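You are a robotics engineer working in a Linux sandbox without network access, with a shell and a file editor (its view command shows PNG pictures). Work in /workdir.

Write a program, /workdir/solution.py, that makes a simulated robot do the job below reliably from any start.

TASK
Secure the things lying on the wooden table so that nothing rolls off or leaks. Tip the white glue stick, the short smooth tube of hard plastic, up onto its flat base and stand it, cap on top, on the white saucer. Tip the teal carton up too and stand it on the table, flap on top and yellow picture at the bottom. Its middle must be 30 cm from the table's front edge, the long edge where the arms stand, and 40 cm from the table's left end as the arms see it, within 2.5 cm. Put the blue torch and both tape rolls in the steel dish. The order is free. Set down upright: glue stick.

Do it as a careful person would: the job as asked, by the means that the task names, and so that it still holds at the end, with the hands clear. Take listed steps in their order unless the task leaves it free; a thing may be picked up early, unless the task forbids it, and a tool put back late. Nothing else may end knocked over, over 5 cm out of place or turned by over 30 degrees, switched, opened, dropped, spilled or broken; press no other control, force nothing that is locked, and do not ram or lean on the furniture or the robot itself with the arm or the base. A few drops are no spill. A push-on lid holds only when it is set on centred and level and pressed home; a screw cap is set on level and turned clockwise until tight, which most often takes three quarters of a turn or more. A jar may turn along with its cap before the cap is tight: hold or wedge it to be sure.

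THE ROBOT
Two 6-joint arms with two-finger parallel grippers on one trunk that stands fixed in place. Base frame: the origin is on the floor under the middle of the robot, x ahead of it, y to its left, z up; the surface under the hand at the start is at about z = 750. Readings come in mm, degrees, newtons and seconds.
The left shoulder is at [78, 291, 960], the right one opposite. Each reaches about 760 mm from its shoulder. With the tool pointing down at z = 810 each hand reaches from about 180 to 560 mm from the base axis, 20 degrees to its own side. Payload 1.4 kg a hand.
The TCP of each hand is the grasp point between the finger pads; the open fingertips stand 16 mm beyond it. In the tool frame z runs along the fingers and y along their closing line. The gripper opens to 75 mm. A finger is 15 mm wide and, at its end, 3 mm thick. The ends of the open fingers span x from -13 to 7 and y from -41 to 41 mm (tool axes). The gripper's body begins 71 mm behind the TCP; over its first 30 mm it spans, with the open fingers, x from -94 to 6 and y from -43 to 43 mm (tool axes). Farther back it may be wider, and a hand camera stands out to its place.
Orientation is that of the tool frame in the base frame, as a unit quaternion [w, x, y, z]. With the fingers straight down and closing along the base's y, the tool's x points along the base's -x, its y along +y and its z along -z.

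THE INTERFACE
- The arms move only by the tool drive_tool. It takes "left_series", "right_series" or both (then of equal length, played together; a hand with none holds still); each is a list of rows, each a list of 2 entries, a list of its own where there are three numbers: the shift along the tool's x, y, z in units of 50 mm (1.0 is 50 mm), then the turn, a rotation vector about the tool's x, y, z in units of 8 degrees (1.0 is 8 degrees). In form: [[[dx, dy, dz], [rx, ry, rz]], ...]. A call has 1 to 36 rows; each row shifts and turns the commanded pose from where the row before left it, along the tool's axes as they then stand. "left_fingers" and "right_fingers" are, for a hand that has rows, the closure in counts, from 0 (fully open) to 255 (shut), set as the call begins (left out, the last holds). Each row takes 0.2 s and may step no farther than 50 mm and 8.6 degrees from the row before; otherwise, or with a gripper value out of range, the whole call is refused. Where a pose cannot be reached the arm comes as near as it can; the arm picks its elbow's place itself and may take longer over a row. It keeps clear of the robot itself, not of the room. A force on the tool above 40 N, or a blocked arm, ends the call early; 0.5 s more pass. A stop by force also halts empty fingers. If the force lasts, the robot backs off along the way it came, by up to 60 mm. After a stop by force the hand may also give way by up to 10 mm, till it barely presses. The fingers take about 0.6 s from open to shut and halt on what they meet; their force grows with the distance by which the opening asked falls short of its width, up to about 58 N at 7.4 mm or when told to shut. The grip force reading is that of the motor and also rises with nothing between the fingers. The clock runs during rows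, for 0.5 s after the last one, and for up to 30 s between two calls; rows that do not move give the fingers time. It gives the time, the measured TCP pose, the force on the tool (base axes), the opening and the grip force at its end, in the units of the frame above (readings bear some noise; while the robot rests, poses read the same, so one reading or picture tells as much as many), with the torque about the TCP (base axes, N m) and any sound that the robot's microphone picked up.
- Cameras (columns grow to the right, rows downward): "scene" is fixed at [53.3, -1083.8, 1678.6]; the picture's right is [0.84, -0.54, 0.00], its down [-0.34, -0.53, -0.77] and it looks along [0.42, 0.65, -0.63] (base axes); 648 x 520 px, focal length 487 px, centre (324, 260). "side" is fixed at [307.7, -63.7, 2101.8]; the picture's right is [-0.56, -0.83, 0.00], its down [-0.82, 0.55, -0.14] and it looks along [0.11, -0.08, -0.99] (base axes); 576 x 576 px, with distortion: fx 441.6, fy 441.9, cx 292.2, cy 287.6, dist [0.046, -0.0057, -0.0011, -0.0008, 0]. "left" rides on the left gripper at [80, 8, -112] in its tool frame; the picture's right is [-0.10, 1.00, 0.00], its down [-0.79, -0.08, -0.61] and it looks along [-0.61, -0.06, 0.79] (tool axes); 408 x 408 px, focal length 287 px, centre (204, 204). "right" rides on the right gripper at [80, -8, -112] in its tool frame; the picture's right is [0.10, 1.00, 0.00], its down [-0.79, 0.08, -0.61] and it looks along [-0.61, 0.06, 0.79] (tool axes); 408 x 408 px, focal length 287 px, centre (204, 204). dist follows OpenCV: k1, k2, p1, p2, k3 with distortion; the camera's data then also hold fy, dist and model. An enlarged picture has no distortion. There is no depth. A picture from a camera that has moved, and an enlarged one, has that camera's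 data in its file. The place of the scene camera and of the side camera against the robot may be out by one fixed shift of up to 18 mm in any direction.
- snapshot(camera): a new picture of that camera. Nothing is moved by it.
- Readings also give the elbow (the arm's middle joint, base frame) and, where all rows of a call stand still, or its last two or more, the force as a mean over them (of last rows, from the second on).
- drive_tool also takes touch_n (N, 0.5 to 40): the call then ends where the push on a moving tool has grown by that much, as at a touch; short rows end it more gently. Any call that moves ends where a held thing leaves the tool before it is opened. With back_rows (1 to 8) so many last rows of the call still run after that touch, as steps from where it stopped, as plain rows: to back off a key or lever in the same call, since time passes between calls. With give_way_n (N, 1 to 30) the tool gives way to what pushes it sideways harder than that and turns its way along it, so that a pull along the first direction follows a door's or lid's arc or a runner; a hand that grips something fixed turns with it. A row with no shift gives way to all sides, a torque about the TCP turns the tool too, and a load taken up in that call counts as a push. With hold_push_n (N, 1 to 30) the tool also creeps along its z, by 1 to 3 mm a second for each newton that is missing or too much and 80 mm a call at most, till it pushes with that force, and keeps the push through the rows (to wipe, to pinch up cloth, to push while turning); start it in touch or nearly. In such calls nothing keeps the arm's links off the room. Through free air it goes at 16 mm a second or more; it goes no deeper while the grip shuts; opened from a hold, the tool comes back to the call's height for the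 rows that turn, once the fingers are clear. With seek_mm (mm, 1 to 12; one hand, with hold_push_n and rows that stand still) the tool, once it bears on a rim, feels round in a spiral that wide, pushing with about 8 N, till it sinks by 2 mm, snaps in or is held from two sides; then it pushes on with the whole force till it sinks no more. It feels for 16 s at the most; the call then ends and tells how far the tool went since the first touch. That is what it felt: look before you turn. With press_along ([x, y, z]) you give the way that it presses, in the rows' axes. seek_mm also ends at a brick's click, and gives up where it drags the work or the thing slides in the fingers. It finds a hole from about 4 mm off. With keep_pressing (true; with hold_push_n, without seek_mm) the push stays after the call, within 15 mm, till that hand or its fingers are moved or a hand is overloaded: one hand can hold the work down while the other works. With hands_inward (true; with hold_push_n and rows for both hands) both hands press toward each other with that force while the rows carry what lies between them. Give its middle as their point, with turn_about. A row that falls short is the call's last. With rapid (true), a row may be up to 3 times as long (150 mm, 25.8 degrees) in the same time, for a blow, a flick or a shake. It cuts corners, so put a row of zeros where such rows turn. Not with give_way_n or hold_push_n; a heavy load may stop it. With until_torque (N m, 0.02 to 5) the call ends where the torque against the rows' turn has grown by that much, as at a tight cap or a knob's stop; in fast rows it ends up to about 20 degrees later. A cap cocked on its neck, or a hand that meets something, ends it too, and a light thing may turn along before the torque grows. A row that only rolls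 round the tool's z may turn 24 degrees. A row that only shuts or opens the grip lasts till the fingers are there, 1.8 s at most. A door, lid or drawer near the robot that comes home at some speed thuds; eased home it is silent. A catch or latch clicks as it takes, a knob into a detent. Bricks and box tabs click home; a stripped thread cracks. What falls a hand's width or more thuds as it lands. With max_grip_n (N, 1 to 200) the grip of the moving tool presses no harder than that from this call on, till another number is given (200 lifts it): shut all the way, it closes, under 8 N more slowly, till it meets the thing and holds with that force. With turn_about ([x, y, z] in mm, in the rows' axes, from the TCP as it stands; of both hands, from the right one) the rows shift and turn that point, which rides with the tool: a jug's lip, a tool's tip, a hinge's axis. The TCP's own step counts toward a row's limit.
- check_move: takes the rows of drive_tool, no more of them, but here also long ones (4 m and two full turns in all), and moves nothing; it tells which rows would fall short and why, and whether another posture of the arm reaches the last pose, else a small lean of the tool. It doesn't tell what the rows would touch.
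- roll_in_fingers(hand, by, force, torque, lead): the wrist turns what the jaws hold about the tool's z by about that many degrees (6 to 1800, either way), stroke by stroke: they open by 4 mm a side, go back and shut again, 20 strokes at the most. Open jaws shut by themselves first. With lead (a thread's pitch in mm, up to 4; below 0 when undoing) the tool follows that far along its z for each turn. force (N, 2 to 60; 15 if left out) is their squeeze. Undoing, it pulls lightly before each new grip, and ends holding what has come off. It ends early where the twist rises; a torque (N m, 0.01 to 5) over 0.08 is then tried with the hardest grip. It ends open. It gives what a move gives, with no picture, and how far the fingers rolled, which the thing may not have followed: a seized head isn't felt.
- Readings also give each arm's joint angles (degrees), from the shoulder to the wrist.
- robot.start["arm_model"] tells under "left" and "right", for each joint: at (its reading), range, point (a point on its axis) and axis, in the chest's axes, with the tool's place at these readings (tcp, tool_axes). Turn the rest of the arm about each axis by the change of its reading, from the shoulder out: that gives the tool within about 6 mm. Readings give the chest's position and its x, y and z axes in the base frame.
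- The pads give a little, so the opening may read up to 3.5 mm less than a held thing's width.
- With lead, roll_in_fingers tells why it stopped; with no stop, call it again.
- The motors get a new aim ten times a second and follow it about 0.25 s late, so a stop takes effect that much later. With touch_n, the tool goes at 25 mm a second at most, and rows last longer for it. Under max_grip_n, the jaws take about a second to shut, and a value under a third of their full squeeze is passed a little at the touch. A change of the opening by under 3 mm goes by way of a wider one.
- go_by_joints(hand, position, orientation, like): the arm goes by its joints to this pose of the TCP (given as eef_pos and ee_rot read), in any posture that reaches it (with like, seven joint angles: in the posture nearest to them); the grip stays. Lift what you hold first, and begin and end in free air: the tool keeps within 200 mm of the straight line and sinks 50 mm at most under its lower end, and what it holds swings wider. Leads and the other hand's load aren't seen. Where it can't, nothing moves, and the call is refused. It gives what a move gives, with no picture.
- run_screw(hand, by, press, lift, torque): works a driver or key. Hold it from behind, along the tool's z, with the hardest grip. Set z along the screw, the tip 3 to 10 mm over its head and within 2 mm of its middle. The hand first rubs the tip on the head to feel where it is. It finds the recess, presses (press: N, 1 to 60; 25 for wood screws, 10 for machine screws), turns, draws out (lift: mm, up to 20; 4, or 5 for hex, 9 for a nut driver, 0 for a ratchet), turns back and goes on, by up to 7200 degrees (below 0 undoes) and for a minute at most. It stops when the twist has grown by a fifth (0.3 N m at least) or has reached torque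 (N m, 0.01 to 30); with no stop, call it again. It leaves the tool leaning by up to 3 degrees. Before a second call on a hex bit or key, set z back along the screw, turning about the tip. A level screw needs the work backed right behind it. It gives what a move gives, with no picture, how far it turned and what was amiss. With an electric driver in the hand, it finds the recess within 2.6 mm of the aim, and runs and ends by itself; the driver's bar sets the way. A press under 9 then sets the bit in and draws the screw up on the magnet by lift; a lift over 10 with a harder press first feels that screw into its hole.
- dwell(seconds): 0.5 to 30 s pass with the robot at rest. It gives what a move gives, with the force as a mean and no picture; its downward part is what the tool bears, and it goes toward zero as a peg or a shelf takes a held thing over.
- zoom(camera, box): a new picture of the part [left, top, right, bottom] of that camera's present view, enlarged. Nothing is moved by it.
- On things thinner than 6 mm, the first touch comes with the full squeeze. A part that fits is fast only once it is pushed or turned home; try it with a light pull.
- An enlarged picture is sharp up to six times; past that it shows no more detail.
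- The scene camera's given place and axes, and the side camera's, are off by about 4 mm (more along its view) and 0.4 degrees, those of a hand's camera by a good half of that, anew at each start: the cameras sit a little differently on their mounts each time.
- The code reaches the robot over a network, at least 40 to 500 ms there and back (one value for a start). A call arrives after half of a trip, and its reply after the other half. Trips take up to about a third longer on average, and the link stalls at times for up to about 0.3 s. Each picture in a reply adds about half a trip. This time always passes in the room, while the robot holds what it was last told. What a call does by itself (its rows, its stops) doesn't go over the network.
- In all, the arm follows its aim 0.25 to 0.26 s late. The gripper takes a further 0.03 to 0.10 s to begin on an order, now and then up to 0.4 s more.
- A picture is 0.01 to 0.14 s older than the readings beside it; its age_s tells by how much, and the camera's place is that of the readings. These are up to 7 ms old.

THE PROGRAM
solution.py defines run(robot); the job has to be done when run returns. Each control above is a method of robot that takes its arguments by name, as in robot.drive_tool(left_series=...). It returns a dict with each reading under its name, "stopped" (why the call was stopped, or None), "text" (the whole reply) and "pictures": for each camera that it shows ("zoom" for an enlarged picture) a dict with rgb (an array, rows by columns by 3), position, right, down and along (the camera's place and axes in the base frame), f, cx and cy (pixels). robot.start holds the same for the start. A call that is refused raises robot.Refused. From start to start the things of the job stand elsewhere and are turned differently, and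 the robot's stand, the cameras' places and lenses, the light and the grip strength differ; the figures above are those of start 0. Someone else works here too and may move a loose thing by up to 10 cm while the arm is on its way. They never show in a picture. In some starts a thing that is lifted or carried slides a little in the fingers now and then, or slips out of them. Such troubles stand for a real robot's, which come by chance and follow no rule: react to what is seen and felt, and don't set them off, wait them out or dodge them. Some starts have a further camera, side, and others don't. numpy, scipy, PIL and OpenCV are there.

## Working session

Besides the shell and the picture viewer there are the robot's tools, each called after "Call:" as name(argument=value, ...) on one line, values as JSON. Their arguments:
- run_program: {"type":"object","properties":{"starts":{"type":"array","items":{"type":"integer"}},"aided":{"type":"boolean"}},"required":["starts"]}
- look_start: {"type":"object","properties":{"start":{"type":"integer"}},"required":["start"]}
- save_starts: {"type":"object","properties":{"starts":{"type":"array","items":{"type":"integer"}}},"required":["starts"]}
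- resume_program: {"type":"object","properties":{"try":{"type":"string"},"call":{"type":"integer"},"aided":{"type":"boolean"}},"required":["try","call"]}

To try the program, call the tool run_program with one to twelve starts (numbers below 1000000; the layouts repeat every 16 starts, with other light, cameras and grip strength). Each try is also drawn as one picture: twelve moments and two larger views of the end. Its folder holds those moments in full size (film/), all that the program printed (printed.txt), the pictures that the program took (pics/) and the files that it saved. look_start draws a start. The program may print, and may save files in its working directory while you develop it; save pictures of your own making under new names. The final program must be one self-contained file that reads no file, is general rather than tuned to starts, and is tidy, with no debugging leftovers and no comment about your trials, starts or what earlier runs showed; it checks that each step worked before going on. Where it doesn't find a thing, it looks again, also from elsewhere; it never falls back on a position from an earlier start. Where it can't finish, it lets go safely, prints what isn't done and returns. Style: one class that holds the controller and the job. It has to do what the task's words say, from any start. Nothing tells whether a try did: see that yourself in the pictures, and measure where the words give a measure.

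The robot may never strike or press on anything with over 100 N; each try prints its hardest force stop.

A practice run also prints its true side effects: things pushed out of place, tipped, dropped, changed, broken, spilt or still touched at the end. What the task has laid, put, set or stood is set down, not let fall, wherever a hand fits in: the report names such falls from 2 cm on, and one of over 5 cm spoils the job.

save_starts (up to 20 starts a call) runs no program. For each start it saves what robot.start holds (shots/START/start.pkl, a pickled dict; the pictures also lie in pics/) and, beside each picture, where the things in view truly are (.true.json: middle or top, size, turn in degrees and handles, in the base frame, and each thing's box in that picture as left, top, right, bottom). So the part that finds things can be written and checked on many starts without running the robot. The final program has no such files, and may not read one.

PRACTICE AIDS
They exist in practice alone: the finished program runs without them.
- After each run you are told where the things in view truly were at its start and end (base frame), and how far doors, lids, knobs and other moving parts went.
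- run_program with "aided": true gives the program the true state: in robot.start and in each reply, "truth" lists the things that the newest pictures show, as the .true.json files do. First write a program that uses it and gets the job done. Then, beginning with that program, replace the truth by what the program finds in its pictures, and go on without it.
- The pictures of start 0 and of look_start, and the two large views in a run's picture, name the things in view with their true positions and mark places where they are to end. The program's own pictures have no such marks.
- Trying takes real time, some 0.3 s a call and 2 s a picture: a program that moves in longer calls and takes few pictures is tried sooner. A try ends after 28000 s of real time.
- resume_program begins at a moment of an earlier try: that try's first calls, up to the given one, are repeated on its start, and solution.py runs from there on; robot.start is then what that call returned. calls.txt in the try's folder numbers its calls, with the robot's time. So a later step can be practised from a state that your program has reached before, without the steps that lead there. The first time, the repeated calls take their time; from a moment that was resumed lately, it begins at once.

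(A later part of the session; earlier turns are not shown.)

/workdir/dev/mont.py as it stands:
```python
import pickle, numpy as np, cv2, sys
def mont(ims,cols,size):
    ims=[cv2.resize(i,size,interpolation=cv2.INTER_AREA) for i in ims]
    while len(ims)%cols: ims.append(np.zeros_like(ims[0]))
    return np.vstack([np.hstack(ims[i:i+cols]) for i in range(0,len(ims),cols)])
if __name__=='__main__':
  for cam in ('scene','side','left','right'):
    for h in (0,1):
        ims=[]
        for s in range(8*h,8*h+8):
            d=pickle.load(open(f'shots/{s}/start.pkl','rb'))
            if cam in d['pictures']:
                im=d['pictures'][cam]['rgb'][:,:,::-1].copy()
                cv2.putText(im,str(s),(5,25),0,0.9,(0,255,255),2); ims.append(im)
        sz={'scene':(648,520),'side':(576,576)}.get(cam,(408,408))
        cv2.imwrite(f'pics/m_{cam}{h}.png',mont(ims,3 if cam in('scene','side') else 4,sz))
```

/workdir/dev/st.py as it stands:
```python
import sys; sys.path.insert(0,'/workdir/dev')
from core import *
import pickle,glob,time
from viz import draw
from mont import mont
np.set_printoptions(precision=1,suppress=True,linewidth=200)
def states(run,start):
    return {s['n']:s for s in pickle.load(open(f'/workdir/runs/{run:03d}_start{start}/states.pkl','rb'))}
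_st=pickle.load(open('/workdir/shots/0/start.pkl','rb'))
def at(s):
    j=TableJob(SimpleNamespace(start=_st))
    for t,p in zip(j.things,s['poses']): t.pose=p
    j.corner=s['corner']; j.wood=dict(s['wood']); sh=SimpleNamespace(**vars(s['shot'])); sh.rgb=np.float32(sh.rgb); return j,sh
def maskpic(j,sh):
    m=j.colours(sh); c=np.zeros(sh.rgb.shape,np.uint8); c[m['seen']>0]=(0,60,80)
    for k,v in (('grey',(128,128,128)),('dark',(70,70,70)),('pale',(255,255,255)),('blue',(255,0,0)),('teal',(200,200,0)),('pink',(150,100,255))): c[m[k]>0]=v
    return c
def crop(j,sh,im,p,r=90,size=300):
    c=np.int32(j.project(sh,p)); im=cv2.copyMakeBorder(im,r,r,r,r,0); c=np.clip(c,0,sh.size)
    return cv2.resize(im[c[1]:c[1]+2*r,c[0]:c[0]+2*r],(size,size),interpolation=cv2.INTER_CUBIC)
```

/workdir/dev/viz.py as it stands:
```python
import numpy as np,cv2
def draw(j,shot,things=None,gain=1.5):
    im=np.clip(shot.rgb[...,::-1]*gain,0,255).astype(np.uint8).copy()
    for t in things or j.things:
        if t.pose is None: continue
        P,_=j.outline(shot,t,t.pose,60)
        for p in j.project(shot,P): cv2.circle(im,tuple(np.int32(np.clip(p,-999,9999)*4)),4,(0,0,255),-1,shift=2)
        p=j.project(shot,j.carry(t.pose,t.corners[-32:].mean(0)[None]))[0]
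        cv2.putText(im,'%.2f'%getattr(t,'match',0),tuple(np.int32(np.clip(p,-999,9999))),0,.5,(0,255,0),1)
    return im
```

```bash
cd /workdir/runs; for s in 1 13 15 2; do echo "=== $s"; cat 016_start$s/dbg.txt | cut -c1-200 | grep -v "^ *$" | tail -70; done | head -300
```

```text
=== 1
[112 t=254 cpu=36]   straight [310.3 106.  781.9] miss [-1.3  2.   0. ] F [0.5 0.6 2.7] w 39.3
[113 t=255 cpu=36]   straight [310.3 106.  770.5] miss [ 0.3  0.3 -0.5] F [-0.4  2.2  1.5] w 39.3
[114 t=256 cpu=36]   straight [310.3 106.  766.5] miss [ 0.4 -0.2  3. ] F [-0.9  1.9  4.6] w 39.3
[114 t=256 cpu=36]   close_in left None
[114 t=256 cpu=36]   settle [ 0.4 -0.2  1.7] -> [ 0.4 -0.2  1.7] [ 0.2 -0.1 -0.1] calls 0 bias [0. 0. 0. 0. 0. 0.]
[115 t=259 cpu=36]   fingers 0.0 -> 19.7 16.7
[116 t=261 cpu=36]   straight [310.3 106.  819.9] miss [-0.9  1.3 -0.6] F [-0.1  0.  -4. ] w 19.7
[116 t=261 cpu=36]   settle [-0.9  1.3 -0.6] -> [-0.9  1.3 -0.6] [ 0.3  0.2 -0. ] calls 0 bias [0. 0. 0. 0. 0. 0.]
[117 t=269 cpu=36]   travel left [ 26.7  25.7 124.8 -30.  112.   15.7] miss [ 0.1  0.1  0.1 -0.2 -0.1 -0.2]
[118 t=269 cpu=37]   learn left True [-0.3 -0.4  0.2] left [-1.6 -0.5  1. ]
[119 t=269 cpu=37]   confirm scene saucer [514.9 130.8 750. ] d [-0.   0.4] 0.0 0.94
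[119 t=269 cpu=37] FAULT glue stick [-4.   1.2]
[120 t=272 cpu=37]   straight [505.3 131.  833.1] miss [-0.3 -0.2 -0.2] F [-5.3  0.7  0.4] w 19.7
[120 t=272 cpu=37]   settle [-0.3 -0.2 -0.2] -> [-0.3 -0.2 -0.2] [-0.1  0.3  0.2] calls 0 bias [0. 0. 0. 0. 0. 0.]
[121 t=273 cpu=37]   straight [505.3 131.  819.2] miss [-1.  -1.   0.5] F [0.1 0.2 1.8] w 19.7
[122 t=275 cpu=37]   straight [505.3 131.  811.9] miss [-1.6  0.1 -0.3] F [-0.4 -0.3  2.2] w 19.7
[123 t=276 cpu=37]   straight [505.3 131.  807.9] miss [-1.1 -0.9  0.8] F [ 0.1 -0.2  1.6] w 19.7
[124 t=277 cpu=37]   straight [505.3 131.  803.9] miss [-1.6 -0.1  1.2] F [-4.7  1.7  1.8] w 19.7
[125 t=278 cpu=37]   straight [505.3 131.  799.9] miss [ 0.5 -1.1  4.5] F [-1.9 -0.1  5.2] w 19.7
[126 t=280 cpu=37]   straight [505.3 131.  795.9] miss [ 1.8 -1.6  8.3] F [ 0.1 -0.2  4.1] w 19.7
[126 t=280 cpu=37]   close_in left -0.8385918248314965
[127 t=281 cpu=37]   straight [507.1 129.4 804.2] miss [ 0.1 -0.4  0.9] F [ 1.2 -1.2 -0.6] w 19.7
[128 t=282 cpu=37]   fingers 40.0 -> 39.9 0.0
[129 t=285 cpu=37]   straight [471.2 129.7 846.6] miss [ 1.3  0.2 -0.3] F [ 5.4 -2.  -3. ] w 39.9
[130 t=286 cpu=37]   fingers 75.0 -> 74.7 0.0
[131 t=290 cpu=37]   travel left [-10.  -5. 100.  80.  90.   0.] miss [ 0.3  0.  -0.3  0.2  0.   0. ]
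[137 t=296 cpu=38]   confirm scene dish [ 362.5 -204.3  750. ] d [-0.1  0. ] -0.1 0.95
[137 t=296 cpu=38]   confirm scene saucer [515.  130.5 750. ] d [0.  0.1] 0.0 0.87
[137 t=296 cpu=38]   confirm scene torch [419.6 292.3 767. ] d [-0.1  0.1] 0.1 0.78
[137 t=296 cpu=38]   confirm scene tape roll [228.3 -52.5 762.5] d [ 0. -0.] 0.0 0.97
[137 t=296 cpu=38]   confirm scene tape roll [ 203.9 -136.7  762.5] d [-0.1  0. ] 0.0 0.93
[137 t=296 cpu=38]   confirm scene carton [499.4 -47.8 821. ] d [10.6  1.4] 0.2 0.92
[137 t=296 cpu=42]   search scene glue stick [642.   93.7 760. ] 0.28
[137 t=296 cpu=42] overview lost ['glue stick']
[140 t=310 cpu=42]   travel left [23.4 27.6 84.8 47.2 96.8 23.4] miss [ 0.2  0.   0.3 -0.   0.   0.4]
[141 t=310 cpu=43]   learn left True [-0.   0.2  0.1] left [-0.1  1.2  0.6]
[143 t=314 cpu=43]   travel left [ 13.1  20.5 112.5  12.9  74.  -21.2] miss [ 0.   0.2 -0.2  0.4  0.1  0.1]
[144 t=314 cpu=43]   learn left True [-0.2 -0.1 -0.2] left [-0.3 -1.2 -1.1]
[145 t=314 cpu=48] saucer (array([542., 127., 773.]), array([1. , 0. , 0.1])) 0.46
[146 t=324 cpu=49]   travel left [23.4 27.7 84.7 47.2 96.7 23.4] miss [-0.2 -0.1  0.4 -0.2 -0.2 -0.1]
[147 t=324 cpu=49]   learn left True [-0.1  0.1  0.1] left [-0.1  1.3  1. ]
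[147 t=324 cpu=52]   search left glue stick [ 730.8 -165.3  760. ] 0.23
[148 t=330 cpu=52]   travel left [ 64.3  32.6  85.3  27.1 102.4  21.8] miss [ 0.1 -0.  -0.4  0.7  0.   0.2]
[149 t=330 cpu=52]   learn left True [ 0.6 -0.1  0.7] left [ 1.1 -0.6 -0.1]
[149 t=330 cpu=57]   search left glue stick [ 783.7 -372.9  790.8] 0.37
[150 t=340 cpu=57]   travel left [ 18.5  -6.1 122.3  62.3  88.9  19.6] miss [-0.3 -0.3  0.6 -0.4 -0.3 -0.4]
[151 t=340 cpu=57]   learn left True [-0.2 -0.1 -0.1] left [-1.3  0.1  0.1]
[151 t=340 cpu=59]   search left glue stick [172.7 115.  760. ] 0.29
[152 t=344 cpu=59]   travel left [ 44.8  11.3 103.8  63.3  88.7  46. ] miss [-0.2  0.  -0.2  0.4 -0.1 -0.2]
[153 t=344 cpu=59]   learn left True [-0.   0.1  0.1] left [-0.3  1.   0.7]
[153 t=344 cpu=61]   search left glue stick [ 429.5 -209.1  760. ] 0.25
[154 t=350 cpu=61]   travel left [58.4 34.5 70.8 73.  88.7 99.6] miss [-0.  -0.3  0.2  0.1  0.2 -0.2]
[155 t=350 cpu=61]   learn left True [ 0.1 -0.  -0.1] left [ 0.2 -0.2 -0.1]
[155 t=350 cpu=63]   search left glue stick [ 409.7 -171.4  760. ] 0.25
[156 t=356 cpu=63]   travel left [ 78.4  31.2  86.9  30.7 109.7  34.5] miss [ 0.   0.3 -0.8  0.8 -0.   0.1]
[157 t=356 cpu=63]   learn left False [0. 0. 0.] left [ 1.  -0.9 -1.3]
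[157 t=356 cpu=66]   search left glue stick [ 572.6 -248.5  760. ] 0.29
[158 t=364 cpu=66]   travel left [11.4 25.4 85.2 68.  88.9 12.6] miss [ 0.1 -0.3 -0.4  0.3  0.  -0.1]
[159 t=364 cpu=67]   learn left True [-0.1 -0.1  0.1] left [-1.1 -0.4  0.6]
[159 t=364 cpu=68]   search left glue stick [682.3 109.7 760. ] 0.25
[160 t=370 cpu=68]   travel left [29.5 35.6 69.4 73.5 88.8 70.7] miss [-0.2 -0.  -0.4  0.6 -0.5 -0.2]
[161 t=370 cpu=69]   learn left True [-0.   0.1  0.1] left [0.2 1.1 0.2]
[161 t=370 cpu=70]   search left glue stick [570.3 111.1 760. ] 0.18
[162 t=375 cpu=70]   travel left [ 53.9  41.8  61.2  62.8 104.8  53.4] miss [-0.1 -0.5  0.7 -0.5  0.1  0.2]
[163 t=375 cpu=70]   learn left True [-0.   0.  -0.2] left [ 0.1  0.7 -1.1]
[163 t=375 cpu=74]   search left glue stick [ 528.  -241.8  760. ] 0.26
[164 t=382 cpu=74]   travel left [ 61.   42.7  68.8  32.9 100.6  19. ] miss [-0.1 -0.1 -0.3  0.3 -0.   0. ]
[165 t=382 cpu=74]   learn left True [ 0.2 -0.1  0. ] left [ 0.5 -0.7 -0.2]
[165 t=382 cpu=78]   search left glue stick [ 785.4 -375.8  790.8] 0.29
[166 t=391 cpu=78]   travel left [-10.  -5. 100.  80.  90.   0.] miss [-0.1 -0.3  0.1 -0.2 -0.  -0.2]
=== 13
[111 t=248 cpu=35]   settle [-2.   1.4 -1.8] -> [0.2 0.3 0.2] [-0.2 -0.2  0.1] calls 1 bias [-0.  -0.1 -0.1 -0.1 -0.   0.1]
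[112 t=249 cpu=35]   straight [329.9 154.9 798.1] miss [-0.9  0.7 -0.6] F [0.8 0.1 2.7] w 39.8
[113 t=251 cpu=35]   straight [329.9 154.9 783.1] miss [-0.4  1.4 -1. ] F [-1.7  0.7  3.4] w 39.8
[114 t=252 cpu=35]   straight [329.9 154.9 772.3] miss [-1.2  0.3 -0.9] F [-0.6 -0.3  1.6] w 39.8
[115 t=253 cpu=35]   straight [329.9 154.9 768.3] miss [-1.4  0.4 -0.7] F [-2.  2.  5.] w 39.8
[115 t=253 cpu=35]   close_in left None
[116 t=254 cpu=35]   settle [-1.4  0.4 -1.5] -> [1.1 0.6 1. ] [-0.  -0.   0.1] calls 1 bias [-0.  -0.2 -0.2  0.  -0.   0. ]
[117 t=257 cpu=35]   fingers 0.0 -> 19.5 16.1
[118 t=259 cpu=35]   straight [329.9 154.9 821.1] miss [-1.3  0.4 -1.1] F [ 1.   0.4 -1.4] w 19.5
[118 t=259 cpu=35]   settle [-1.3  0.4 -1.1] -> [-1.3  0.4 -1.1] [ 0.1  0.1 -0.2] calls 0 bias [0. 0. 0. 0. 0. 0.]
[119 t=265 cpu=35]   travel left [-8.1 58.1 72.8 58.9 32.1 75.1] miss [-0.   0.4 -0.7  0.3  0.4 -0.2]
[120 t=265 cpu=36]   learn left True [-0.3 -0.8 -0.5] left [-0.1 -1.  -0.4]
[121 t=265 cpu=36]   confirm scene saucer [502.7 178.9 750. ] d [-0.1  0.2] 0.0 0.95
[121 t=265 cpu=36] FAULT glue stick [-2.9  1.2]
[122 t=269 cpu=36]   straight [506.  189.7 833.4] miss [-1.3  0.4 -3.8] F [-3.2 -0.9 -0.9] w 19.5
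[125 t=273 cpu=36]   settle [-1.3  0.4 -3.8] -> [-0.2  0.1  1.2] [ 0.1 -0.3  0.4] calls 3 bias [ 0.1 -0.7  0.4 -0.2 -0.1  0.3]
[126 t=274 cpu=36]   straight [506.  189.7 818.8] miss [1.6 0.3 3.8] F [-4.6  0.   1.3] w 19.5
[127 t=276 cpu=36]   straight [506.  189.7 810.2] miss [-1.6  0.6  0.8] F [-4.5 -0.9  2.5] w 19.5
[128 t=277 cpu=36]   straight [506.  189.7 806.2] miss [0.9 0.1 3.7] F [-3.  -0.7  0.9] w 19.5
[129 t=278 cpu=36]   straight [506.  189.7 802.2] miss [2.  0.8 6.1] F [-3.4 -1.6  2.2] w 19.5
[129 t=278 cpu=36]   close_in left 2.9049231710753247
[130 t=279 cpu=36]   straight [508.  190.5 808.3] miss [0.3 0.4 0.4] F [ 0.7 -0.7  0.8] w 19.5
[131 t=281 cpu=36]   fingers 40.0 -> 40.4 0.1
[132 t=283 cpu=36]   straight [507.7 223.4 853.1] miss [-1.2 -0.6 -4.3] F [ 0.9 -1.3 -2.2] w 40.4
[133 t=284 cpu=36]   fingers 75.0 -> 75.0 0.1
[134 t=289 cpu=36]   travel left [-10.  -5. 100.  80.  90.   0.] miss [-0.  -0.   0.2 -0.2  0.1 -0. ]
[140 t=295 cpu=37]   confirm scene dish [ 391.6 -235.7  750. ] d [-0.1  0.1] -0.2 0.88
[140 t=295 cpu=37]   confirm scene saucer [502.8 178.4 750. ] d [-0.  -0.3] 0.0 0.96
[140 t=295 cpu=37]   confirm scene torch [342.2 346.1 767. ] d [0.2 0.3] -0.7 0.77
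[140 t=295 cpu=37]   confirm scene tape roll [311.9 -15.8 762.5] d [-0.1  0.1] 0.0 0.98
[140 t=295 cpu=37]   confirm scene tape roll [302.7  89.9 762.5] d [ 0.  -0.1] 0.0 0.96
[140 t=295 cpu=37]   confirm scene carton [529.8  -6.9 821. ] d [3.  0.6] 1.0 0.96
[140 t=295 cpu=41]   search scene glue stick [710.8 147.9 760. ] 0.31
[140 t=295 cpu=41] overview lost ['glue stick']
[143 t=309 cpu=42]   travel left [15.9 22.  93.  45.1 92.1 13.2] miss [-0.1 -0.   0.1 -0.1 -0.1  0. ]
[144 t=309 cpu=42]   learn left True [0.  0.1 0.1] left [0.1 0.6 0.2]
[146 t=313 cpu=42]   travel left [ 27.8  30.3  95.1  40.  118.6  62.1] miss [-0.  -0.2  0.4  0.  -0.2 -0.3]
[147 t=313 cpu=43]   learn left True [-0.  0.  0.] left [ 0.2  0.2 -0. ]
[148 t=313 cpu=47] saucer (array([515., 158., 772.]), array([ 0.1, -1. ,  0.1])) 0.44
[149 t=322 cpu=47]   travel left [15.9 22.  93.1 45.1 92.1 13.2] miss [ 0.1 -0.   0.3 -0.3  0.2  0.2]
[150 t=322 cpu=48]   learn left True [-0.  -0.1 -0. ] left [-0.3 -1.3 -0.1]
[150 t=322 cpu=50]   search left glue stick [698.5 116.8 760. ] 0.24
[151 t=328 cpu=50]   travel left [61.1 42.1 69.4 34.2 98.2 16.2] miss [ 0.  -0.1  0.1  0.2 -0.   0.2]
[152 t=328 cpu=50]   learn left True [ 0.6 -0.   0.1] left [ 1.  -0.2 -0.6]
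[152 t=328 cpu=54]   search left glue stick [ 542.2 -264.3  790.8] 0.37
[153 t=337 cpu=54]   travel left [ 13.5   5.2 110.9  63.7  86.3  11.7] miss [ 0.  -0.4  0.1  0.   0.  -0. ]
[154 t=337 cpu=54]   learn left True [-0.1 -0.1  0. ] left [-0.9 -0.8  0.3]
[154 t=337 cpu=55]   search left glue stick [294.6 402.2 760. ] 0.29
[155 t=341 cpu=55]   travel left [37.2 19.7 92.9 67.  85.8 35.3] miss [-0.1 -0.   0.3 -0.1 -0.2 -0.3]
[156 t=341 cpu=56]   learn left True [ 0.   0.1 -0. ] left [0.2 0.5 0.2]
[156 t=341 cpu=57]   search left glue stick [ 446.2 -218.4  760. ] 0.24
[157 t=345 cpu=57]   travel left [ 63.1  29.3  80.7  60.  103.4  60. ] miss [-0.  -0.3  0.6 -0.5 -0.1  0.1]
[158 t=345 cpu=57]   learn left True [-0.1 -0.2 -0.3] left [-0.2 -0.7 -0.7]
[158 t=345 cpu=59]   search left glue stick [ 578.3 -206.9  760. ] 0.31
[159 t=351 cpu=59]   travel left [ 70.3  33.   83.8  30.9 102.9  24.3] miss [0.1 0.  0.2 0.2 0.  0.3]
[160 t=351 cpu=60]   learn left True [-0.2  0.3  0.6] left [-0.1  4.   1.4]
[160 t=351 cpu=63]   search left glue stick [ 581.3 -206.6  760. ] 0.31
[161 t=359 cpu=63]   travel left [ 8.5 38.6 64.7 76.6 86.4  6.7] miss [-0.  -0.3  0.7 -0.4  0.2 -0.1]
[162 t=359 cpu=64]   learn left True [ 0.  -0.1  0. ] left [ 0.  -0.8  0.4]
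[162 t=359 cpu=65]   search left glue stick [754.1 159.9 790.8] 0.37
[163 t=364 cpu=65]   travel left [33.  23.9 90.  48.7 97.1 29.7] miss [-0.   0.1  0.1  0.1 -0.2 -0.1]
[164 t=364 cpu=66]   learn left True [ 0. -0. -0.] left [-0.  -0.  -0.4]
[164 t=364 cpu=68]   search left glue stick [ 586.7 -181.7  790.8] 0.35
[165 t=370 cpu=68]   travel left [41.7 41.5 62.4 55.2 86.8 -0. ] miss [-0.  -0.5  0.8 -0.3  0.   0.3]
[166 t=370 cpu=68]   learn left True [ 0.2 -0.  -0.1] left [ 1.3  0.4 -0.7]
[166 t=370 cpu=71]   search left glue stick [ 528.8 -274.6  760. ] 0.51
[167 t=376 cpu=71]   travel left [54.4 50.  55.9 38.9 94.6 10.4] miss [-0.  -0.3  0.3  0.1 -0.2  0.1]
[168 t=376 cpu=72]   learn left True [ 0.2 -0.  -0.2] left [ 0.9 -0.1 -0.8]
[168 t=376 cpu=75]   search left glue stick [ 575.7 -207.6  760. ] 0.29
[169 t=385 cpu=75]   travel left [-10.  -5. 100.  80.  90.   0.] miss [ 0.1 -0.3  0.1  0.1 -0.1 -0. ]
=== 15
[172 t=378 cpu=41] FAULT glue stick [-4.  -3.6]
[173 t=382 cpu=41]   straight [561.  177.7 827.9] miss [-0.5  0.5  6.4] F [1.3 0.4 2.4] w 19.7
[174 t=384 cpu=41]   settle [-0.5  0.5  6.4] -> [-0.  -1.1  0.1] [ 0.1 -0.  -0. ] calls 1 bias [-0.   0.1 -0.2 -0.3  0.2  0.1]
[175 t=385 cpu=41]   straight [561.  177.7 813.9] miss [ 2.7  3.1 15.9] F [-5.8 -5.6  6.2] w 19.7
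[175 t=385 cpu=41]   close_in left 29.797478310816132
[176 t=386 cpu=41]   straight [563.7 180.8 829.7] miss [ 0.8 -0.3  0.9] F [-0.3  0.6  1. ] w 19.7
[177 t=388 cpu=41]   fingers 40.0 -> 39.8 0.1
[178 t=390 cpu=41]   straight [513.6 162.  840.3] miss [-1.7 -0.3 -5. ] F [ 4.3  3.  -2.4] w 39.8
[179 t=392 cpu=41]   fingers 75.0 -> 74.6 0.1
[180 t=399 cpu=41]   travel right [-10.  -5. 100.  80.  90.   0.] miss [-0.  -0.1  0.3 -0.2 -0.1 -0.4]
[186 t=404 cpu=42]   confirm scene dish [ 425.6 -221.6  750. ] d [-0.1 -0. ] -0.0 0.97
[186 t=404 cpu=42]   confirm scene saucer [568.6 181.  750. ] d [-0.  0.] 0.0 0.94
[186 t=404 cpu=42]   confirm scene torch [490.8 359.1 767. ] d [-0.1  0.1] 0.3 0.89
[186 t=404 cpu=42]   confirm scene tape roll [316.2   7.1 762.5] d [ 0. -0.] 0.0 0.98
[186 t=404 cpu=42]   confirm scene tape roll [ 287.8 -107.7  762.5] d [0.1 0.2] 0.0 0.87
[186 t=404 cpu=42]   confirm scene carton [557.1  -6.1 821. ] d [-1.1 -4.3] 0.4 0.99
[186 t=404 cpu=46]   search scene glue stick [ 746.4 -364.2  760. ] 0.28
[186 t=404 cpu=46] overview lost ['glue stick']
[189 t=419 cpu=46]   travel left [15.9 37.3 70.8 57.8 95.9 18.8] miss [-0.2  0.1  0.1  0.3 -0.1 -0.1]
[190 t=419 cpu=47]   learn left True [ 0.   0.1 -0.1] left [ 0.3  0.3 -0.7]
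[192 t=423 cpu=47]   travel left [ 26.3  43.8  73.8  51.9 122.2  65.7] miss [-0.  -0.3  0.4 -0.2 -0.2 -0.3]
[193 t=423 cpu=47]   learn left True [ 0.1 -0.1  0. ] left [ 0.3 -0.1  0.1]
[194 t=423 cpu=52] saucer (array([542., 163., 773.]), array([-0.9, -0.3,  0.2])) 0.64
[194 t=423 cpu=54] glue  l goal v0.21 lean 23>55 [569. 181. 796.]
[194 t=423 cpu=54]   fingers 75.0 -> 74.5 0.2
[195 t=433 cpu=54]   travel left [ 18.4  48.6  69.8  48.  103.9  37.9] miss [-0.  -0.   0.2 -0.1 -0.  -0.1]
[196 t=433 cpu=55]   learn left True [ 0.1 -0.3 -0.1] left [-0.4 -2.5 -0.2]
[196 t=433 cpu=55]   confirm left glue stick [544.7 157.5 773.3] d [ 3.1 -5.5] -11.8 0.45
[196 t=433 cpu=57]   search left glue stick [667.2 412.2 760. ] 0.24
[196 t=433 cpu=57] RECOVER
[196 t=433 cpu=57]   fingers 88.5 -> 74.5 0.0
[196 t=433 cpu=57]   fingers 75.0 -> 74.5 0.0
[197 t=440 cpu=57]   travel left [-10.  -5. 100.  80.  90.   0.] miss [-0.3 -0.  -0.3  0.3  0.1 -0.1]
[203 t=446 cpu=57]   confirm scene dish [ 425.6 -221.6  750. ] d [-0.1 -0.1] -0.0 0.98
[203 t=446 cpu=57]   confirm scene saucer [568.6 181.  750. ] d [-0.  0.] 0.0 0.94
[203 t=446 cpu=57]   confirm scene torch [491.  359.1 767. ] d [0.1 0.1] -0.3 0.87
[203 t=446 cpu=61]   search scene glue stick [ 746.3 -364.2  760. ] 0.28
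[203 t=446 cpu=61]   confirm scene tape roll [316.2   7.1 762.5] d [ 0. -0.] 0.0 0.98
[203 t=446 cpu=61]   confirm scene tape roll [ 287.6 -108.   762.5] d [-0.  -0.1] 0.0 0.85
[203 t=446 cpu=61]   confirm scene carton [557.1  -6.  821. ] d [-1.1 -4.2] 0.2 0.99
[203 t=446 cpu=61] overview lost ['glue stick']
[206 t=460 cpu=61]   travel left [15.9 37.2 70.8 57.8 95.9 18.8] miss [ 0.1 -0.2  0.5 -0.1  0.1  0.1]
[207 t=460 cpu=62]   learn left True [ 0.   0.1 -0. ] left [ 0.4  0.4 -0.3]
[209 t=464 cpu=62]   travel left [ 26.3  43.8  73.7  52.  122.2  65.6] miss [-0.  -0.   0.5 -0.2 -0.2 -0.2]
[210 t=464 cpu=63]   learn left True [ 0.1 -0.  -0. ] left [ 0.3 -0.2 -0.1]
[211 t=464 cpu=68] saucer (array([542., 163., 773.]), array([-0.9, -0.3,  0.2])) 0.64
[211 t=464 cpu=71] glue  l goal v0.13 lean 38>40 [569. 181. 796.]
[211 t=464 cpu=71]   fingers 75.0 -> 74.5 0.1
[212 t=476 cpu=71]   travel left [ 21.6  39.4  90.7  24.  113.7  37. ] miss [ 0.   0.   0.5 -0.5 -0.  -0.1]
[213 t=476 cpu=71]   learn left True [ 0.2 -0.2 -0. ] left [ 0.8 -1.4 -0.3]
[213 t=476 cpu=71]   confirm left glue stick [542.5 171.9 773.3] d [0.9 9. ] -5.1 0.41
[213 t=476 cpu=73]   search left glue stick [810.7 -28.7 790.8] 0.24
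[213 t=476 cpu=73] RECOVER
[213 t=476 cpu=73]   fingers 88.5 -> 74.5 0.0
[213 t=476 cpu=73]   fingers 75.0 -> 74.5 0.0
[214 t=483 cpu=73]   travel left [-10.  -5. 100.  80.  90.   0.] miss [ 0.2 -0.4  0.2 -0.4  0.1  0.7]
[220 t=489 cpu=74]   confirm scene dish [ 425.7 -221.5  750. ] d [-0.1 -0. ] -0.2 0.98
[220 t=489 cpu=74]   confirm scene saucer [568.6 181.  750. ] d [-0.  0.] 0.0 0.94
[220 t=489 cpu=74]   confirm scene torch [490.9 359.4 767. ] d [-0.1  0.4] 0.2 0.91
[220 t=489 cpu=78]   search scene glue stick [ 746.4 -364.4  760. ] 0.28
[220 t=489 cpu=78]   confirm scene tape roll [316.2   7.1 762.5] d [ 0. -0.] 0.0 0.97
[220 t=489 cpu=78]   confirm scene tape roll [ 287.6 -107.9  762.5] d [-0.1  0. ] 0.0 0.87
[220 t=489 cpu=79]   confirm scene carton [557.2  -6.2 821. ] d [-1.  -4.5] 0.3 0.99
[220 t=489 cpu=79] overview lost ['glue stick']
[223 t=504 cpu=79]   travel left [15.9 37.2 70.8 57.9 95.9 18.7] miss [-0.  -0.1  0.2 -0.  -0.2 -0.2]
[224 t=504 cpu=80]   learn left True [-0.  0. -0.] left [-0.   0.2 -0.2]
[226 t=508 cpu=80]   travel left [ 26.3  43.8  73.7  52.1 122.2  65.6] miss [ 0.  -0.1  0.3 -0.4 -0.2 -0.2]
[227 t=508 cpu=80]   learn left True [ 0. -0. -0.] left [ 0.3 -0.1 -0. ]
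[228 t=508 cpu=85] saucer (array([542., 163., 773.]), array([-0.9, -0.3,  0.2])) 0.67
[229 t=522 cpu=88]   travel left [-10.  -5. 100.  80.  90.   0.] miss [ 0.7 -0.4 -0.1  0.3  0.3  0.9]
=== 2
[218 t=438 cpu=55]   straight [491.4  89.9 767.5] miss [0.7 0.9 1.2] F [ 2.9 -2.   0.3] w 19.5
[219 t=439 cpu=55]   fingers 40.0 -> 39.7 0.1
[220 t=441 cpu=55]   straight [492.5  90.6 820.8] miss [-1.2  0.7 -3.4] F [-0.1  1.8 -2.7] w 39.7
[221 t=442 cpu=55]   fingers 75.0 -> 74.4 0.1
[222 t=448 cpu=55]   travel left [-10.  -5. 100.  80.  90.   0.] miss [ 0.   0.  -0.1  0.2 -0.2 -0.1]
[228 t=454 cpu=56]   confirm scene dish [ 421.1 -308.9  750. ] d [0.  0.1] -0.1 0.92
[228 t=454 cpu=56]   confirm scene saucer [575.7 175.  750. ] d [0. 0.] 0.0 1.0
[228 t=454 cpu=56]   confirm scene torch [409.8 160.  767. ] d [ 0.2 -0.1] 0.6 0.82
[228 t=454 cpu=56]   confirm scene glue stick [492.6  93.1 760. ] d [1.9 2.9] 3.0 0.2
[228 t=454 cpu=59]   search scene glue stick [ 785.8 -225.   760. ] 0.31
[228 t=454 cpu=60]   confirm scene tape roll [298.1 -26.3 762.5] d [ 0.5 -0.3] 0.0 0.99
[228 t=454 cpu=60]   confirm scene tape roll [ 272.9 -183.9  762.5] d [-0. -0.] 0.0 1.0
[228 t=454 cpu=60]   confirm scene carton [537.3 -92.7 821. ] d [-2.   7.4] 6.4 0.99
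[228 t=454 cpu=60] overview lost ['glue stick']
[231 t=467 cpu=60]   travel left [16.2 37.1 70.1 51.6 95.6 14.1] miss [-0.   0.4 -0.6  0.4 -0.1  0.1]
[232 t=467 cpu=61]   learn left True [-0.1  0.1  0.1] left [-0.2  0.5  0.8]
[234 t=471 cpu=61]   travel left [ 26.5  43.8  72.9  46.1 121.9  61. ] miss [ 0.1 -0.  -0.   0.2 -0.1  0.2]
[235 t=471 cpu=61]   learn left False [0. 0. 0.] left [ 1.5  5.7 -3.6]
[236 t=471 cpu=66] saucer (array([591., 193., 775.]), array([-0.9,  0.5,  0. ])) 0.34
[237 t=479 cpu=66]   travel left [ 30.9  27.1  85.5  48.1 100.2  28.3] miss [-0.   0.1  0.   0.3 -0.1  0. ]
[238 t=479 cpu=67]   learn left True [ 0.1 -0.1 -0.1] left [ 0.3 -0.5 -1. ]
[238 t=479 cpu=67]   confirm left glue stick [493.3  89.8 760. ] d [ 2.6 -0.5] -0.2 0.97
[238 t=479 cpu=68] glue  l goal v1.21 lean 35>55 [576. 175. 796.]
[238 t=479 cpu=68]   fingers 75.0 -> 74.4 0.0
[239 t=487 cpu=68]   travel left [  18.4   61.9   48.5   76.3   55.6 -105.9] miss [ 0.1 -0.1 -0.3  0.1 -0.1 -0. ]
[240 t=487 cpu=69]   learn left True [ 0.1 -0.1 -0.1] left [ 0.1 -0.6 -0.5]
[240 t=487 cpu=69]   confirm left glue stick [491.1  90.5 760. ] d [-2.2  0.7] 0.7 0.99
[241 t=490 cpu=69]   fingers 40.0 -> 39.8 0.2
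[242 t=491 cpu=69]   straight [494.1  95.7 813.1] miss [-1.2 -1.  -1.7] F [12.1 -3.4 -0.4] w 39.8
[246 t=496 cpu=69]   settle [-1.2 -1.  -1.7] -> [ 2.2 -1.3  2.3] [-0.2 -0.7 -0.1] calls 4 bias [-0.1 -0.2 -0.1 -0.2  0.1 -0.1]
[247 t=497 cpu=69]   straight [494.1  95.7 798.1] miss [1.3 0.2 2.2] F [-2.6  0.3  1.4] w 39.8
[248 t=498 cpu=69]   straight [494.1  95.7 783.1] miss [ 1.8 -2.1  3.4] F [ 4.1 -0.9  1.1] w 39.8
[249 t=500 cpu=69]   straight [494.1  95.7 770.3] miss [2.3 0.1 3.5] F [0.4 0.  1.8] w 39.8
[250 t=501 cpu=69]   straight [494.1  95.7 765.6] miss [ 1.9 -2.2  3.9] F [-6.6  2.3  1.8] w 39.8
[250 t=501 cpu=69]   close_in left None
[253 t=504 cpu=69]   settle [ 1.9 -2.2  0.4] -> [ 0.4  0.4 -0.8] [ 0.1 -0.   0.1] calls 3 bias [-0.2  0.1 -0.2  0.2  0.  -0.1]
[254 t=507 cpu=69]   fingers 0.0 -> 19.5 16.5
[255 t=509 cpu=69]   straight [494.1  95.7 821.1] miss [-1.6 -0.  -4.5] F [-2.2  1.1 -2.4] w 19.5
[256 t=510 cpu=69]   settle [-1.6 -0.  -4.5] -> [-0.   0.6 -2.3] [0.  0.2 0. ] calls 1 bias [-0.  -0.5  0.3 -0.3 -0.  -0.1]
[257 t=515 cpu=69]   travel left [  32.3   57.9   72.9   37.1  144.5 -104.1] miss [ 0.1 -0.6  0.5  0.2 -0.4  0.4]
[258 t=515 cpu=70]   learn left True [0.  0.2 0.1] left [ 0.2  0.7 -0.1]
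[258 t=515 cpu=70]   confirm left saucer [574.6 176.4 750. ] d [-1.   1.5] 0.0 0.83
[259 t=517 cpu=70]   straight [569.1 168.8 829.8] miss [-2.2  1.   0.9] F [-2.7  1.6  1.2] w 19.5
[261 t=519 cpu=70]   settle [-2.2  1.   0.9] -> [-0.   0.5  0.3] [-0.1  0.   0.2] calls 2 bias [-0.1  0.1 -0.2 -0.3  0.4 -0.3]
[262 t=520 cpu=70]   straight [569.1 168.8 815.6] miss [-1.2  0.2 -1.4] F [-3.2  2.4  1.4] w 19.5
[263 t=522 cpu=70]   straight [569.1 168.8 809.4] miss [ 1.1 -1.4  1.8] F [-4.9  4.9  3. ] w 19.5
[264 t=523 cpu=70]   straight [569.1 168.8 805.4] miss [ 1.4 -0.2  0.8] F [-1.   0.   1.8] w 19.5
[265 t=524 cpu=70]   straight [569.1 168.8 801.4] miss [ 0.8 -1.4  1.9] F [-2.8  3.5  2. ] w 19.5
[266 t=525 cpu=70]   straight [569.1 168.8 797.4] miss [ 2.9 -0.7  5.4] F [-3.2  2.1  3.1] w 19.5
[267 t=526 cpu=70]   straight [569.1 168.8 793.4] miss [ 3.  -2.2  9.5] F [-1.   1.5  2.8] w 19.5
[267 t=526 cpu=70]   close_in left 1.0709230031606012
[268 t=528 cpu=70]   straight [572.1 166.6 802.9] miss [ 0.2 -0.2  1. ] F [ 0.1 -0.7 -0.6] w 19.5
[269 t=529 cpu=70]   fingers 40.0 -> 39.6 0.1
[270 t=531 cpu=70]   straight [542.5 131.9 834.9] miss [-1.7 -0.3 -4.1] F [-2.   2.9 -2.7] w 39.6
[271 t=532 cpu=70]   fingers 75.0 -> 75.1 0.1
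[272 t=539 cpu=70]   travel left [-10.  -5. 100.  80.  90.   0.] miss [ 0.1  0.1 -0.1  0.1 -0.2  0.2]
[278 t=545 cpu=71]   confirm scene dish [ 421.1 -309.   750. ] d [-0.  0.] 0.0 0.92
[278 t=545 cpu=71]   confirm scene saucer [575.6 175.  750. ] d [0. 0.] 0.0 0.94
[278 t=545 cpu=71]   confirm scene torch [409.9 159.7 767. ] d [ 0.3 -0.4] 1.2 0.79
[278 t=545 cpu=71]   confirm scene tape roll [298.2 -26.4 762.5] d [ 0.5 -0.4] 0.0 0.98
[278 t=545 cpu=71]   confirm scene tape roll [ 272.9 -183.9  762.5] d [-0. -0.] 0.0 1.0
[278 t=545 cpu=71]   confirm scene carton [537.2 -92.5 821. ] d [-2.1  7.6] 6.1 0.98
[278 t=545 cpu=76]   search scene glue stick [691.4  41.1 760. ] 0.35
[278 t=545 cpu=76] overview lost ['glue stick']
[281 t=560 cpu=77]   travel left [16.2 37.1 70.1 51.6 95.6 14.1] miss [ 0.2 -0.4  0.6 -0.   0.3  0.3]
[282 t=560 cpu=77]   learn left True [0.  0.1 0.1] left [0.2 0.5 0.5]
[284 t=564 cpu=78]   travel left [  6.3  30.   97.7  19.9  71.5 -29.9] miss [ 0.1 -0.2  0.3 -0.6 -0.   0.2]
[285 t=564 cpu=78]   learn left True [-0.3 -0.   0.2] left [-0.6 -1.2  0.5]
[286 t=564 cpu=83] saucer (array([579., 172., 796.]), array([0., 0., 1.])) 0.59
[287 t=574 cpu=84]   travel left [-10.  -5. 100.  80.  90.   0.] miss [-0.2 -0.2  0.3 -0.3 -0.  -0.3]
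```

```bash
cd /workdir/dev; cat dbgcls.py; echo -----; cat t48.py; echo ----; cat rec.py; ls ../runs/016_start1 | head -80; ls ../runs/016_start1/pics | head -20
```

```text
import numpy as np, cv2, time, pickle, os
from types import SimpleNamespace
from viz import draw
def make_debug(Base,G,outdir='.'):
    np.set_printoptions(precision=1,suppress=True,linewidth=200)
    class D(Base):
        def __init__(s,r):
            s.lines=[]; s.n=0; s.t0=time.process_time(); s.insearch=False; s.states=[]; super().__init__(r)
        def log(s,*a,show=False):
            n=len(s.robot.log) if not hasattr(type(s.robot),'End') else s.robot.i
            t=' '.join(str(x) for x in a); s.lines.append(f"[{n} t={s.reading['clock']:.0f} cpu={time.process_time()-s.t0:.0f}] "+t)
            if show: print(t)
        def finish(s):
            open(outdir+'/dbg.txt','w').write('\n'.join(s.lines)+'\n'); pickle.dump(s.states,open(outdir+'/states.pkl','wb'))
        def rel(s,p): return (p[:3,3]-s.corner[:3,3])@s.corner[:3,:3]
        def save(s,shot,things,tag):
            im=draw(s,shot,things)
            for part in getattr(shot,'hidden',()):
                cv2.polylines(im,[cv2.convexHull(np.int32(np.clip(s.project(shot,part),-5000,5000)))],True,(255,128,0),1)
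            cv2.putText(im,tag,(4,16),0,.55,(0,255,255),2); s.n+=1
            cv2.imwrite(f'{outdir}/d{s.n:02d}_{shot.camera}.jpg',im)
            sh=SimpleNamespace(**{k:v for k,v in vars(shot).items() if k not in('masks','light')}); sh.rgb=np.uint8(np.clip(shot.rgb,0,255))
            s.states.append(dict(n=s.n,tag=tag,shot=sh,poses=[t.pose for t in s.things],corner=s.corner,wood=dict(s.wood),
                                 tool={k:s.tool(k) for k in('left','right')},move=getattr(s,'mv',None)))
        def find_corner(s,shot):
            super().find_corner(shot); s.log('corner',s.corner[:3,3],s.turn_of(s.corner)[2].round(2),'sights',len(s.sights),show=True)
            for k in s.errors: s.log(k,s.errors[k],len(s.fingertips[k]))
        def search(s,shot,thing,*a):
            s.insearch=True; r=super().search(shot,thing,*a); s.insearch=False
            s.log('  search',shot.camera,thing.name,None if r[0] is None else r[0][:3,3],round(float(r[1]),2)); thing.match=max(r[1],getattr(thing,'match',0)); return r
        def confirm(s,shot,thing,pose,new=False):
            p,m=super().confirm(shot,thing,pose,new)
            if not s.insearch:
                s.log('  confirm',shot.camera,thing.name,p[:3,3],'d',(p-pose)[:2,3],s.turn_of(p@np.linalg.inv(pose))[2].round(1),round(float(m),2))
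                thing.match=m
                if shot.camera!='scene' or shot.rgb.shape[:2]==s.robot.start['pictures']['scene']['rgb'].shape[:2]: s.save(shot,[SimpleNamespace(**{**vars(thing),'pose':p,'match':m})],thing.name)
            return p,m
        def map_clutter(s,shot,lost):
            super().map_clutter(shot,lost)
            if getattr(s,'lastov',None) is shot: return
            s.lastov=shot; s.log('overview lost',[t.name for t in lost],show=bool(lost)); s.save(shot,s.things,'overview')
        def make(s,m):
            a=m.thing.pose@m.grasp; b=m.goal@m.grasp; L=lambda a:round(float(np.degrees(np.arccos(np.clip(-a[2,2],-1,1)))))
            s.cur=m; s.mv=dict(name=m.thing.name,side=m.side,grasp=m.grasp,goal=m.goal,final=m.final,width=m.width)
            s.log(f'{m.thing.name[:5]} {m.side[0]} {"goal" if m.final else "stop"} v{m.value:.2f} lean {L(a)}>{L(b)}',m.goal[:3,3].round(),show=True)
            super().make(m)
        def settle(s,side,target,*a):
            n=len(s.robot.log); d0=(s.tool(side)-target)[:3,3]; r=super().settle(side,target,*a)
            s.log('  settle',d0,'->',(s.tool(side)-target)[:3,3],s.turn_of(s.tool(side)@np.linalg.inv(target)),'calls',len(s.robot.log)-n,'bias',s.bias[side]); return r
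        def straight(s,side,target,*a,**k):
            super().straight(side,target,*a,**k)
            s.log('  straight',target[:3,3],'miss',(s.tool(side)-target)[:3,3],'F',np.array(s.reading[side+'_ft_force']),'w',s.reading[side+'_width'])
        def travel(s,side,joints,*a):
            super().travel(side,joints,*a); s.log('  travel',side,np.array(joints),'miss',s.joints(side)-joints)
        def set_fingers(s,side,o,*a):
            r=super().set_fingers(side,o,*a); s.log('  fingers',round(float(o),1),'->',s.reading[side+'_width'],s.reading[side+'_grip_force'])
            if o==0: s.heldpic(s.cur,'gripped')
        def send(s,*a,**k):
            try: super().send(*a,**k)
            except s.Trouble as e: s.log('  STOP',e); raise
        def learn_from(s,shot,search=False):
            a=s.tool_at(shot.camera,shot.joints); r=super().learn_from(shot,search)
            if s.corner is not None: s.log('  learn',shot.camera,r,(s.tool_at(shot.camera,shot.joints)-a)[:3,3],'left',(shot.pose@np.linalg.inv(s.mount(shot.camera))-s.tool_at(shot.camera,shot.joints))[:3,3])
            return r
        def close_in(s,*a):
            r=super().close_in(*a); s.log('  close_in left',r); return r
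        def heldpic(s,m,tag):
            sh=s.hide_robot(s.picture(m.side)); p=s.tool(m.side)@np.linalg.inv(m.grasp)
            s.save(sh,[SimpleNamespace(**{**vars(m.thing),'pose':p,'match':0})],tag)
            s.states[-1]['truth']=s.robot.log[-1][2].get('truth'); s.states[-1]['width']=s.reading[m.side+'_width']
        def pick(s,m):
            super().pick(m); s.heldpic(m,'lifted')
        def bring(s,m,g):
            super().bring(m,g); s.heldpic(m,'brought')
        def search_saucer(s,shots):
            p,m=super().search_saucer(shots)
            s.log('saucer',None if p is None else (p[:3,3].round(),p[:3,2].round(1)),round(float(m),2),show=True)
            for sh in shots: s.save(sh,[SimpleNamespace(**{**vars(s.stick),'pose':p,'match':m})],'saucer')
            return p,m
        def recover(s,m):
            s.log('RECOVER'); super().recover(m)
    return D
-----
from st import *
def sets(run,starts):
    out=[]
    for s in starts:
        S=states(run,s); ns=[n for n,v in S.items() if v['tag'].endswith(' a')]
        for n in ns:
            if n+2 not in S: continue
            T={}
            for k in range(3):
                for t in S[n+k]['truth']:
                    if t['name']=='glue stick' or t['name']=='saucer' and 'top' in t: T[t['name']]=t
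            out.append((s,n,[S[n+k] for k in range(3)],T))
    return out
if __name__=='__main__':
    ims=[]
    for s,n,V,T in sets(15,(3,4,6,7,8,9)):
        if V[0]['tag'].startswith('empty') and s not in (3,7): continue
        for v in V:
            im=cv2.resize(np.uint8(np.clip(v['shot'].rgb[...,::-1]*1.5,0,255)),(210,210),interpolation=cv2.INTER_AREA); cv2.putText(im,f'{s}:{n}',(2,14),0,.5,(0,255,255),1); ims.append(im)
    cv2.imwrite('/workdir/pics/t.png',mont(ims,9,(210,210)))
----
import pickle,copy,numpy as np,time
class Rec:
    """records every call and reply"""
    def __init__(s,robot): s.r=robot; s.start=robot.start; s.Refused=robot.Refused; s.log=[('start',{},robot.start)]
    def __getattr__(s,n):
        f=getattr(s.r,n)
        def g(**k):
            try: r=f(**k)
            except s.Refused as e: s.log.append((n,k,str(e))); raise
            s.log.append((n,k,r)); return r
        return g
    def save(s): pickle.dump(s.log,open('log.pkl','wb'))
class Replay:
    class Refused(Exception): pass
    class End(BaseException): pass
    def __init__(s,path): s.log=pickle.load(open(path+'/log.pkl','rb')); s.start=s.log[0][2]; s.i=0
    def __getattr__(s,n):
        def g(**k):
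            s.i+=1
            if s.i>=len(s.log): raise s.End('end of log')
            m,kk,r=s.log[s.i]
            if m!=n: raise s.End(f'call {s.i}: {n} but log has {m}')
            if isinstance(r,str): raise s.Refused(r)
            return r
        return g
calls.txt
d01_scene.jpg
d02_right.jpg
d03_scene.jpg
d04_left.jpg
d05_scene.jpg
d06_left.jpg
d07_scene.jpg
d08_scene.jpg
d09_scene.jpg
d10_left.jpg
d11_left.jpg
dbg.txt
film
film.png
log.pkl
pics
printed.txt
solution.py
states.pkl
000_left.json
000_left.png
000_right.json
000_right.png
000_scene.json
000_scene.png
000_side.json
000_side.png
007_zoom.json
007_zoom.png
008_zoom.json
008_zoom.png
009_zoom.json
009_zoom.png
010_zoom.json
010_zoom.png
014_zoom.json
014_zoom.png
017_zoom.json
017_zoom.png
```

```bash
cd /workdir/dev; cat > t51.py <<'EOF'
from st import *
def sets16(runs=((16,(1,4,10,13,15,2)),)):
    out=[]
    for run,starts in runs:
      for s in starts:
        S=states(run,s); ns=[n for n,v in S.items() if v['tag']=='saucer' and v['shot'].camera=='scene' and S.get(n+1,{}).get('tag')=='saucer' and S.get(n+2,{}).get('tag')=='saucer' and S[n+1]['shot'].camera!='scene' and S[n+2]['shot'].camera!='scene']
        for n in ns: out.append((f'{run}:{s}',n,[S[n+k] for k in range(3)]))
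    return out
if __name__=='__main__':
    ims=[]
    for s,n,V in sets16():
        for v in V:
            im=cv2.imread(f"/workdir/runs/016_start{s[3:]}/d{v['n']:02d}_{v['shot'].camera}.jpg")
            im=cv2.resize(np.uint8(np.clip(v['shot'].rgb[...,::-1]*1.4,0,255)),(210,210),interpolation=cv2.INTER_AREA); cv2.putText(im,f'{s}:{n}',(2,14),0,.5,(0,255,255),1); ims.append(im)
    cv2.imwrite('/workdir/pics/t.png',mont(ims,9,(210,210)))
EOF
python3 t51.py; for s in 1 4 10 13 15 2; do echo $s; grep "] saucer" ../runs/016_start$s/dbg.txt; done
```

```text
1
[145 t=314 cpu=48] saucer (array([542., 127., 773.]), array([1. , 0. , 0.1])) 0.46
4
[243 t=579 cpu=65] saucer (array([527., 199., 796.]), array([0., 0., 1.])) 0.63
10
[175 t=417 cpu=54] saucer (array([514., 240., 772.]), array([0.7, 0.7, 0.1])) 0.71
[249 t=575 cpu=78] saucer (array([526., 225., 772.]), array([0.9, 0.3, 0.1])) 0.8
[324 t=730 cpu=100] saucer (array([502., 222., 796.]), array([0., 0., 1.])) 0.57
13
[148 t=313 cpu=47] saucer (array([515., 158., 772.]), array([ 0.1, -1. ,  0.1])) 0.44
15
[194 t=423 cpu=52] saucer (array([542., 163., 773.]), array([-0.9, -0.3,  0.2])) 0.64
[211 t=464 cpu=68] saucer (array([542., 163., 773.]), array([-0.9, -0.3,  0.2])) 0.64
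[228 t=508 cpu=85] saucer (array([542., 163., 773.]), array([-0.9, -0.3,  0.2])) 0.67
2
[195 t=393 cpu=51] saucer (array([591., 199., 773.]), array([0.6, 0.8, 0.2])) 0.74
[236 t=471 cpu=66] saucer (array([591., 193., 775.]), array([-0.9,  0.5,  0. ])) 0.34
[286 t=564 cpu=83] saucer (array([579., 172., 796.]), array([0., 0., 1.])) 0.59
```

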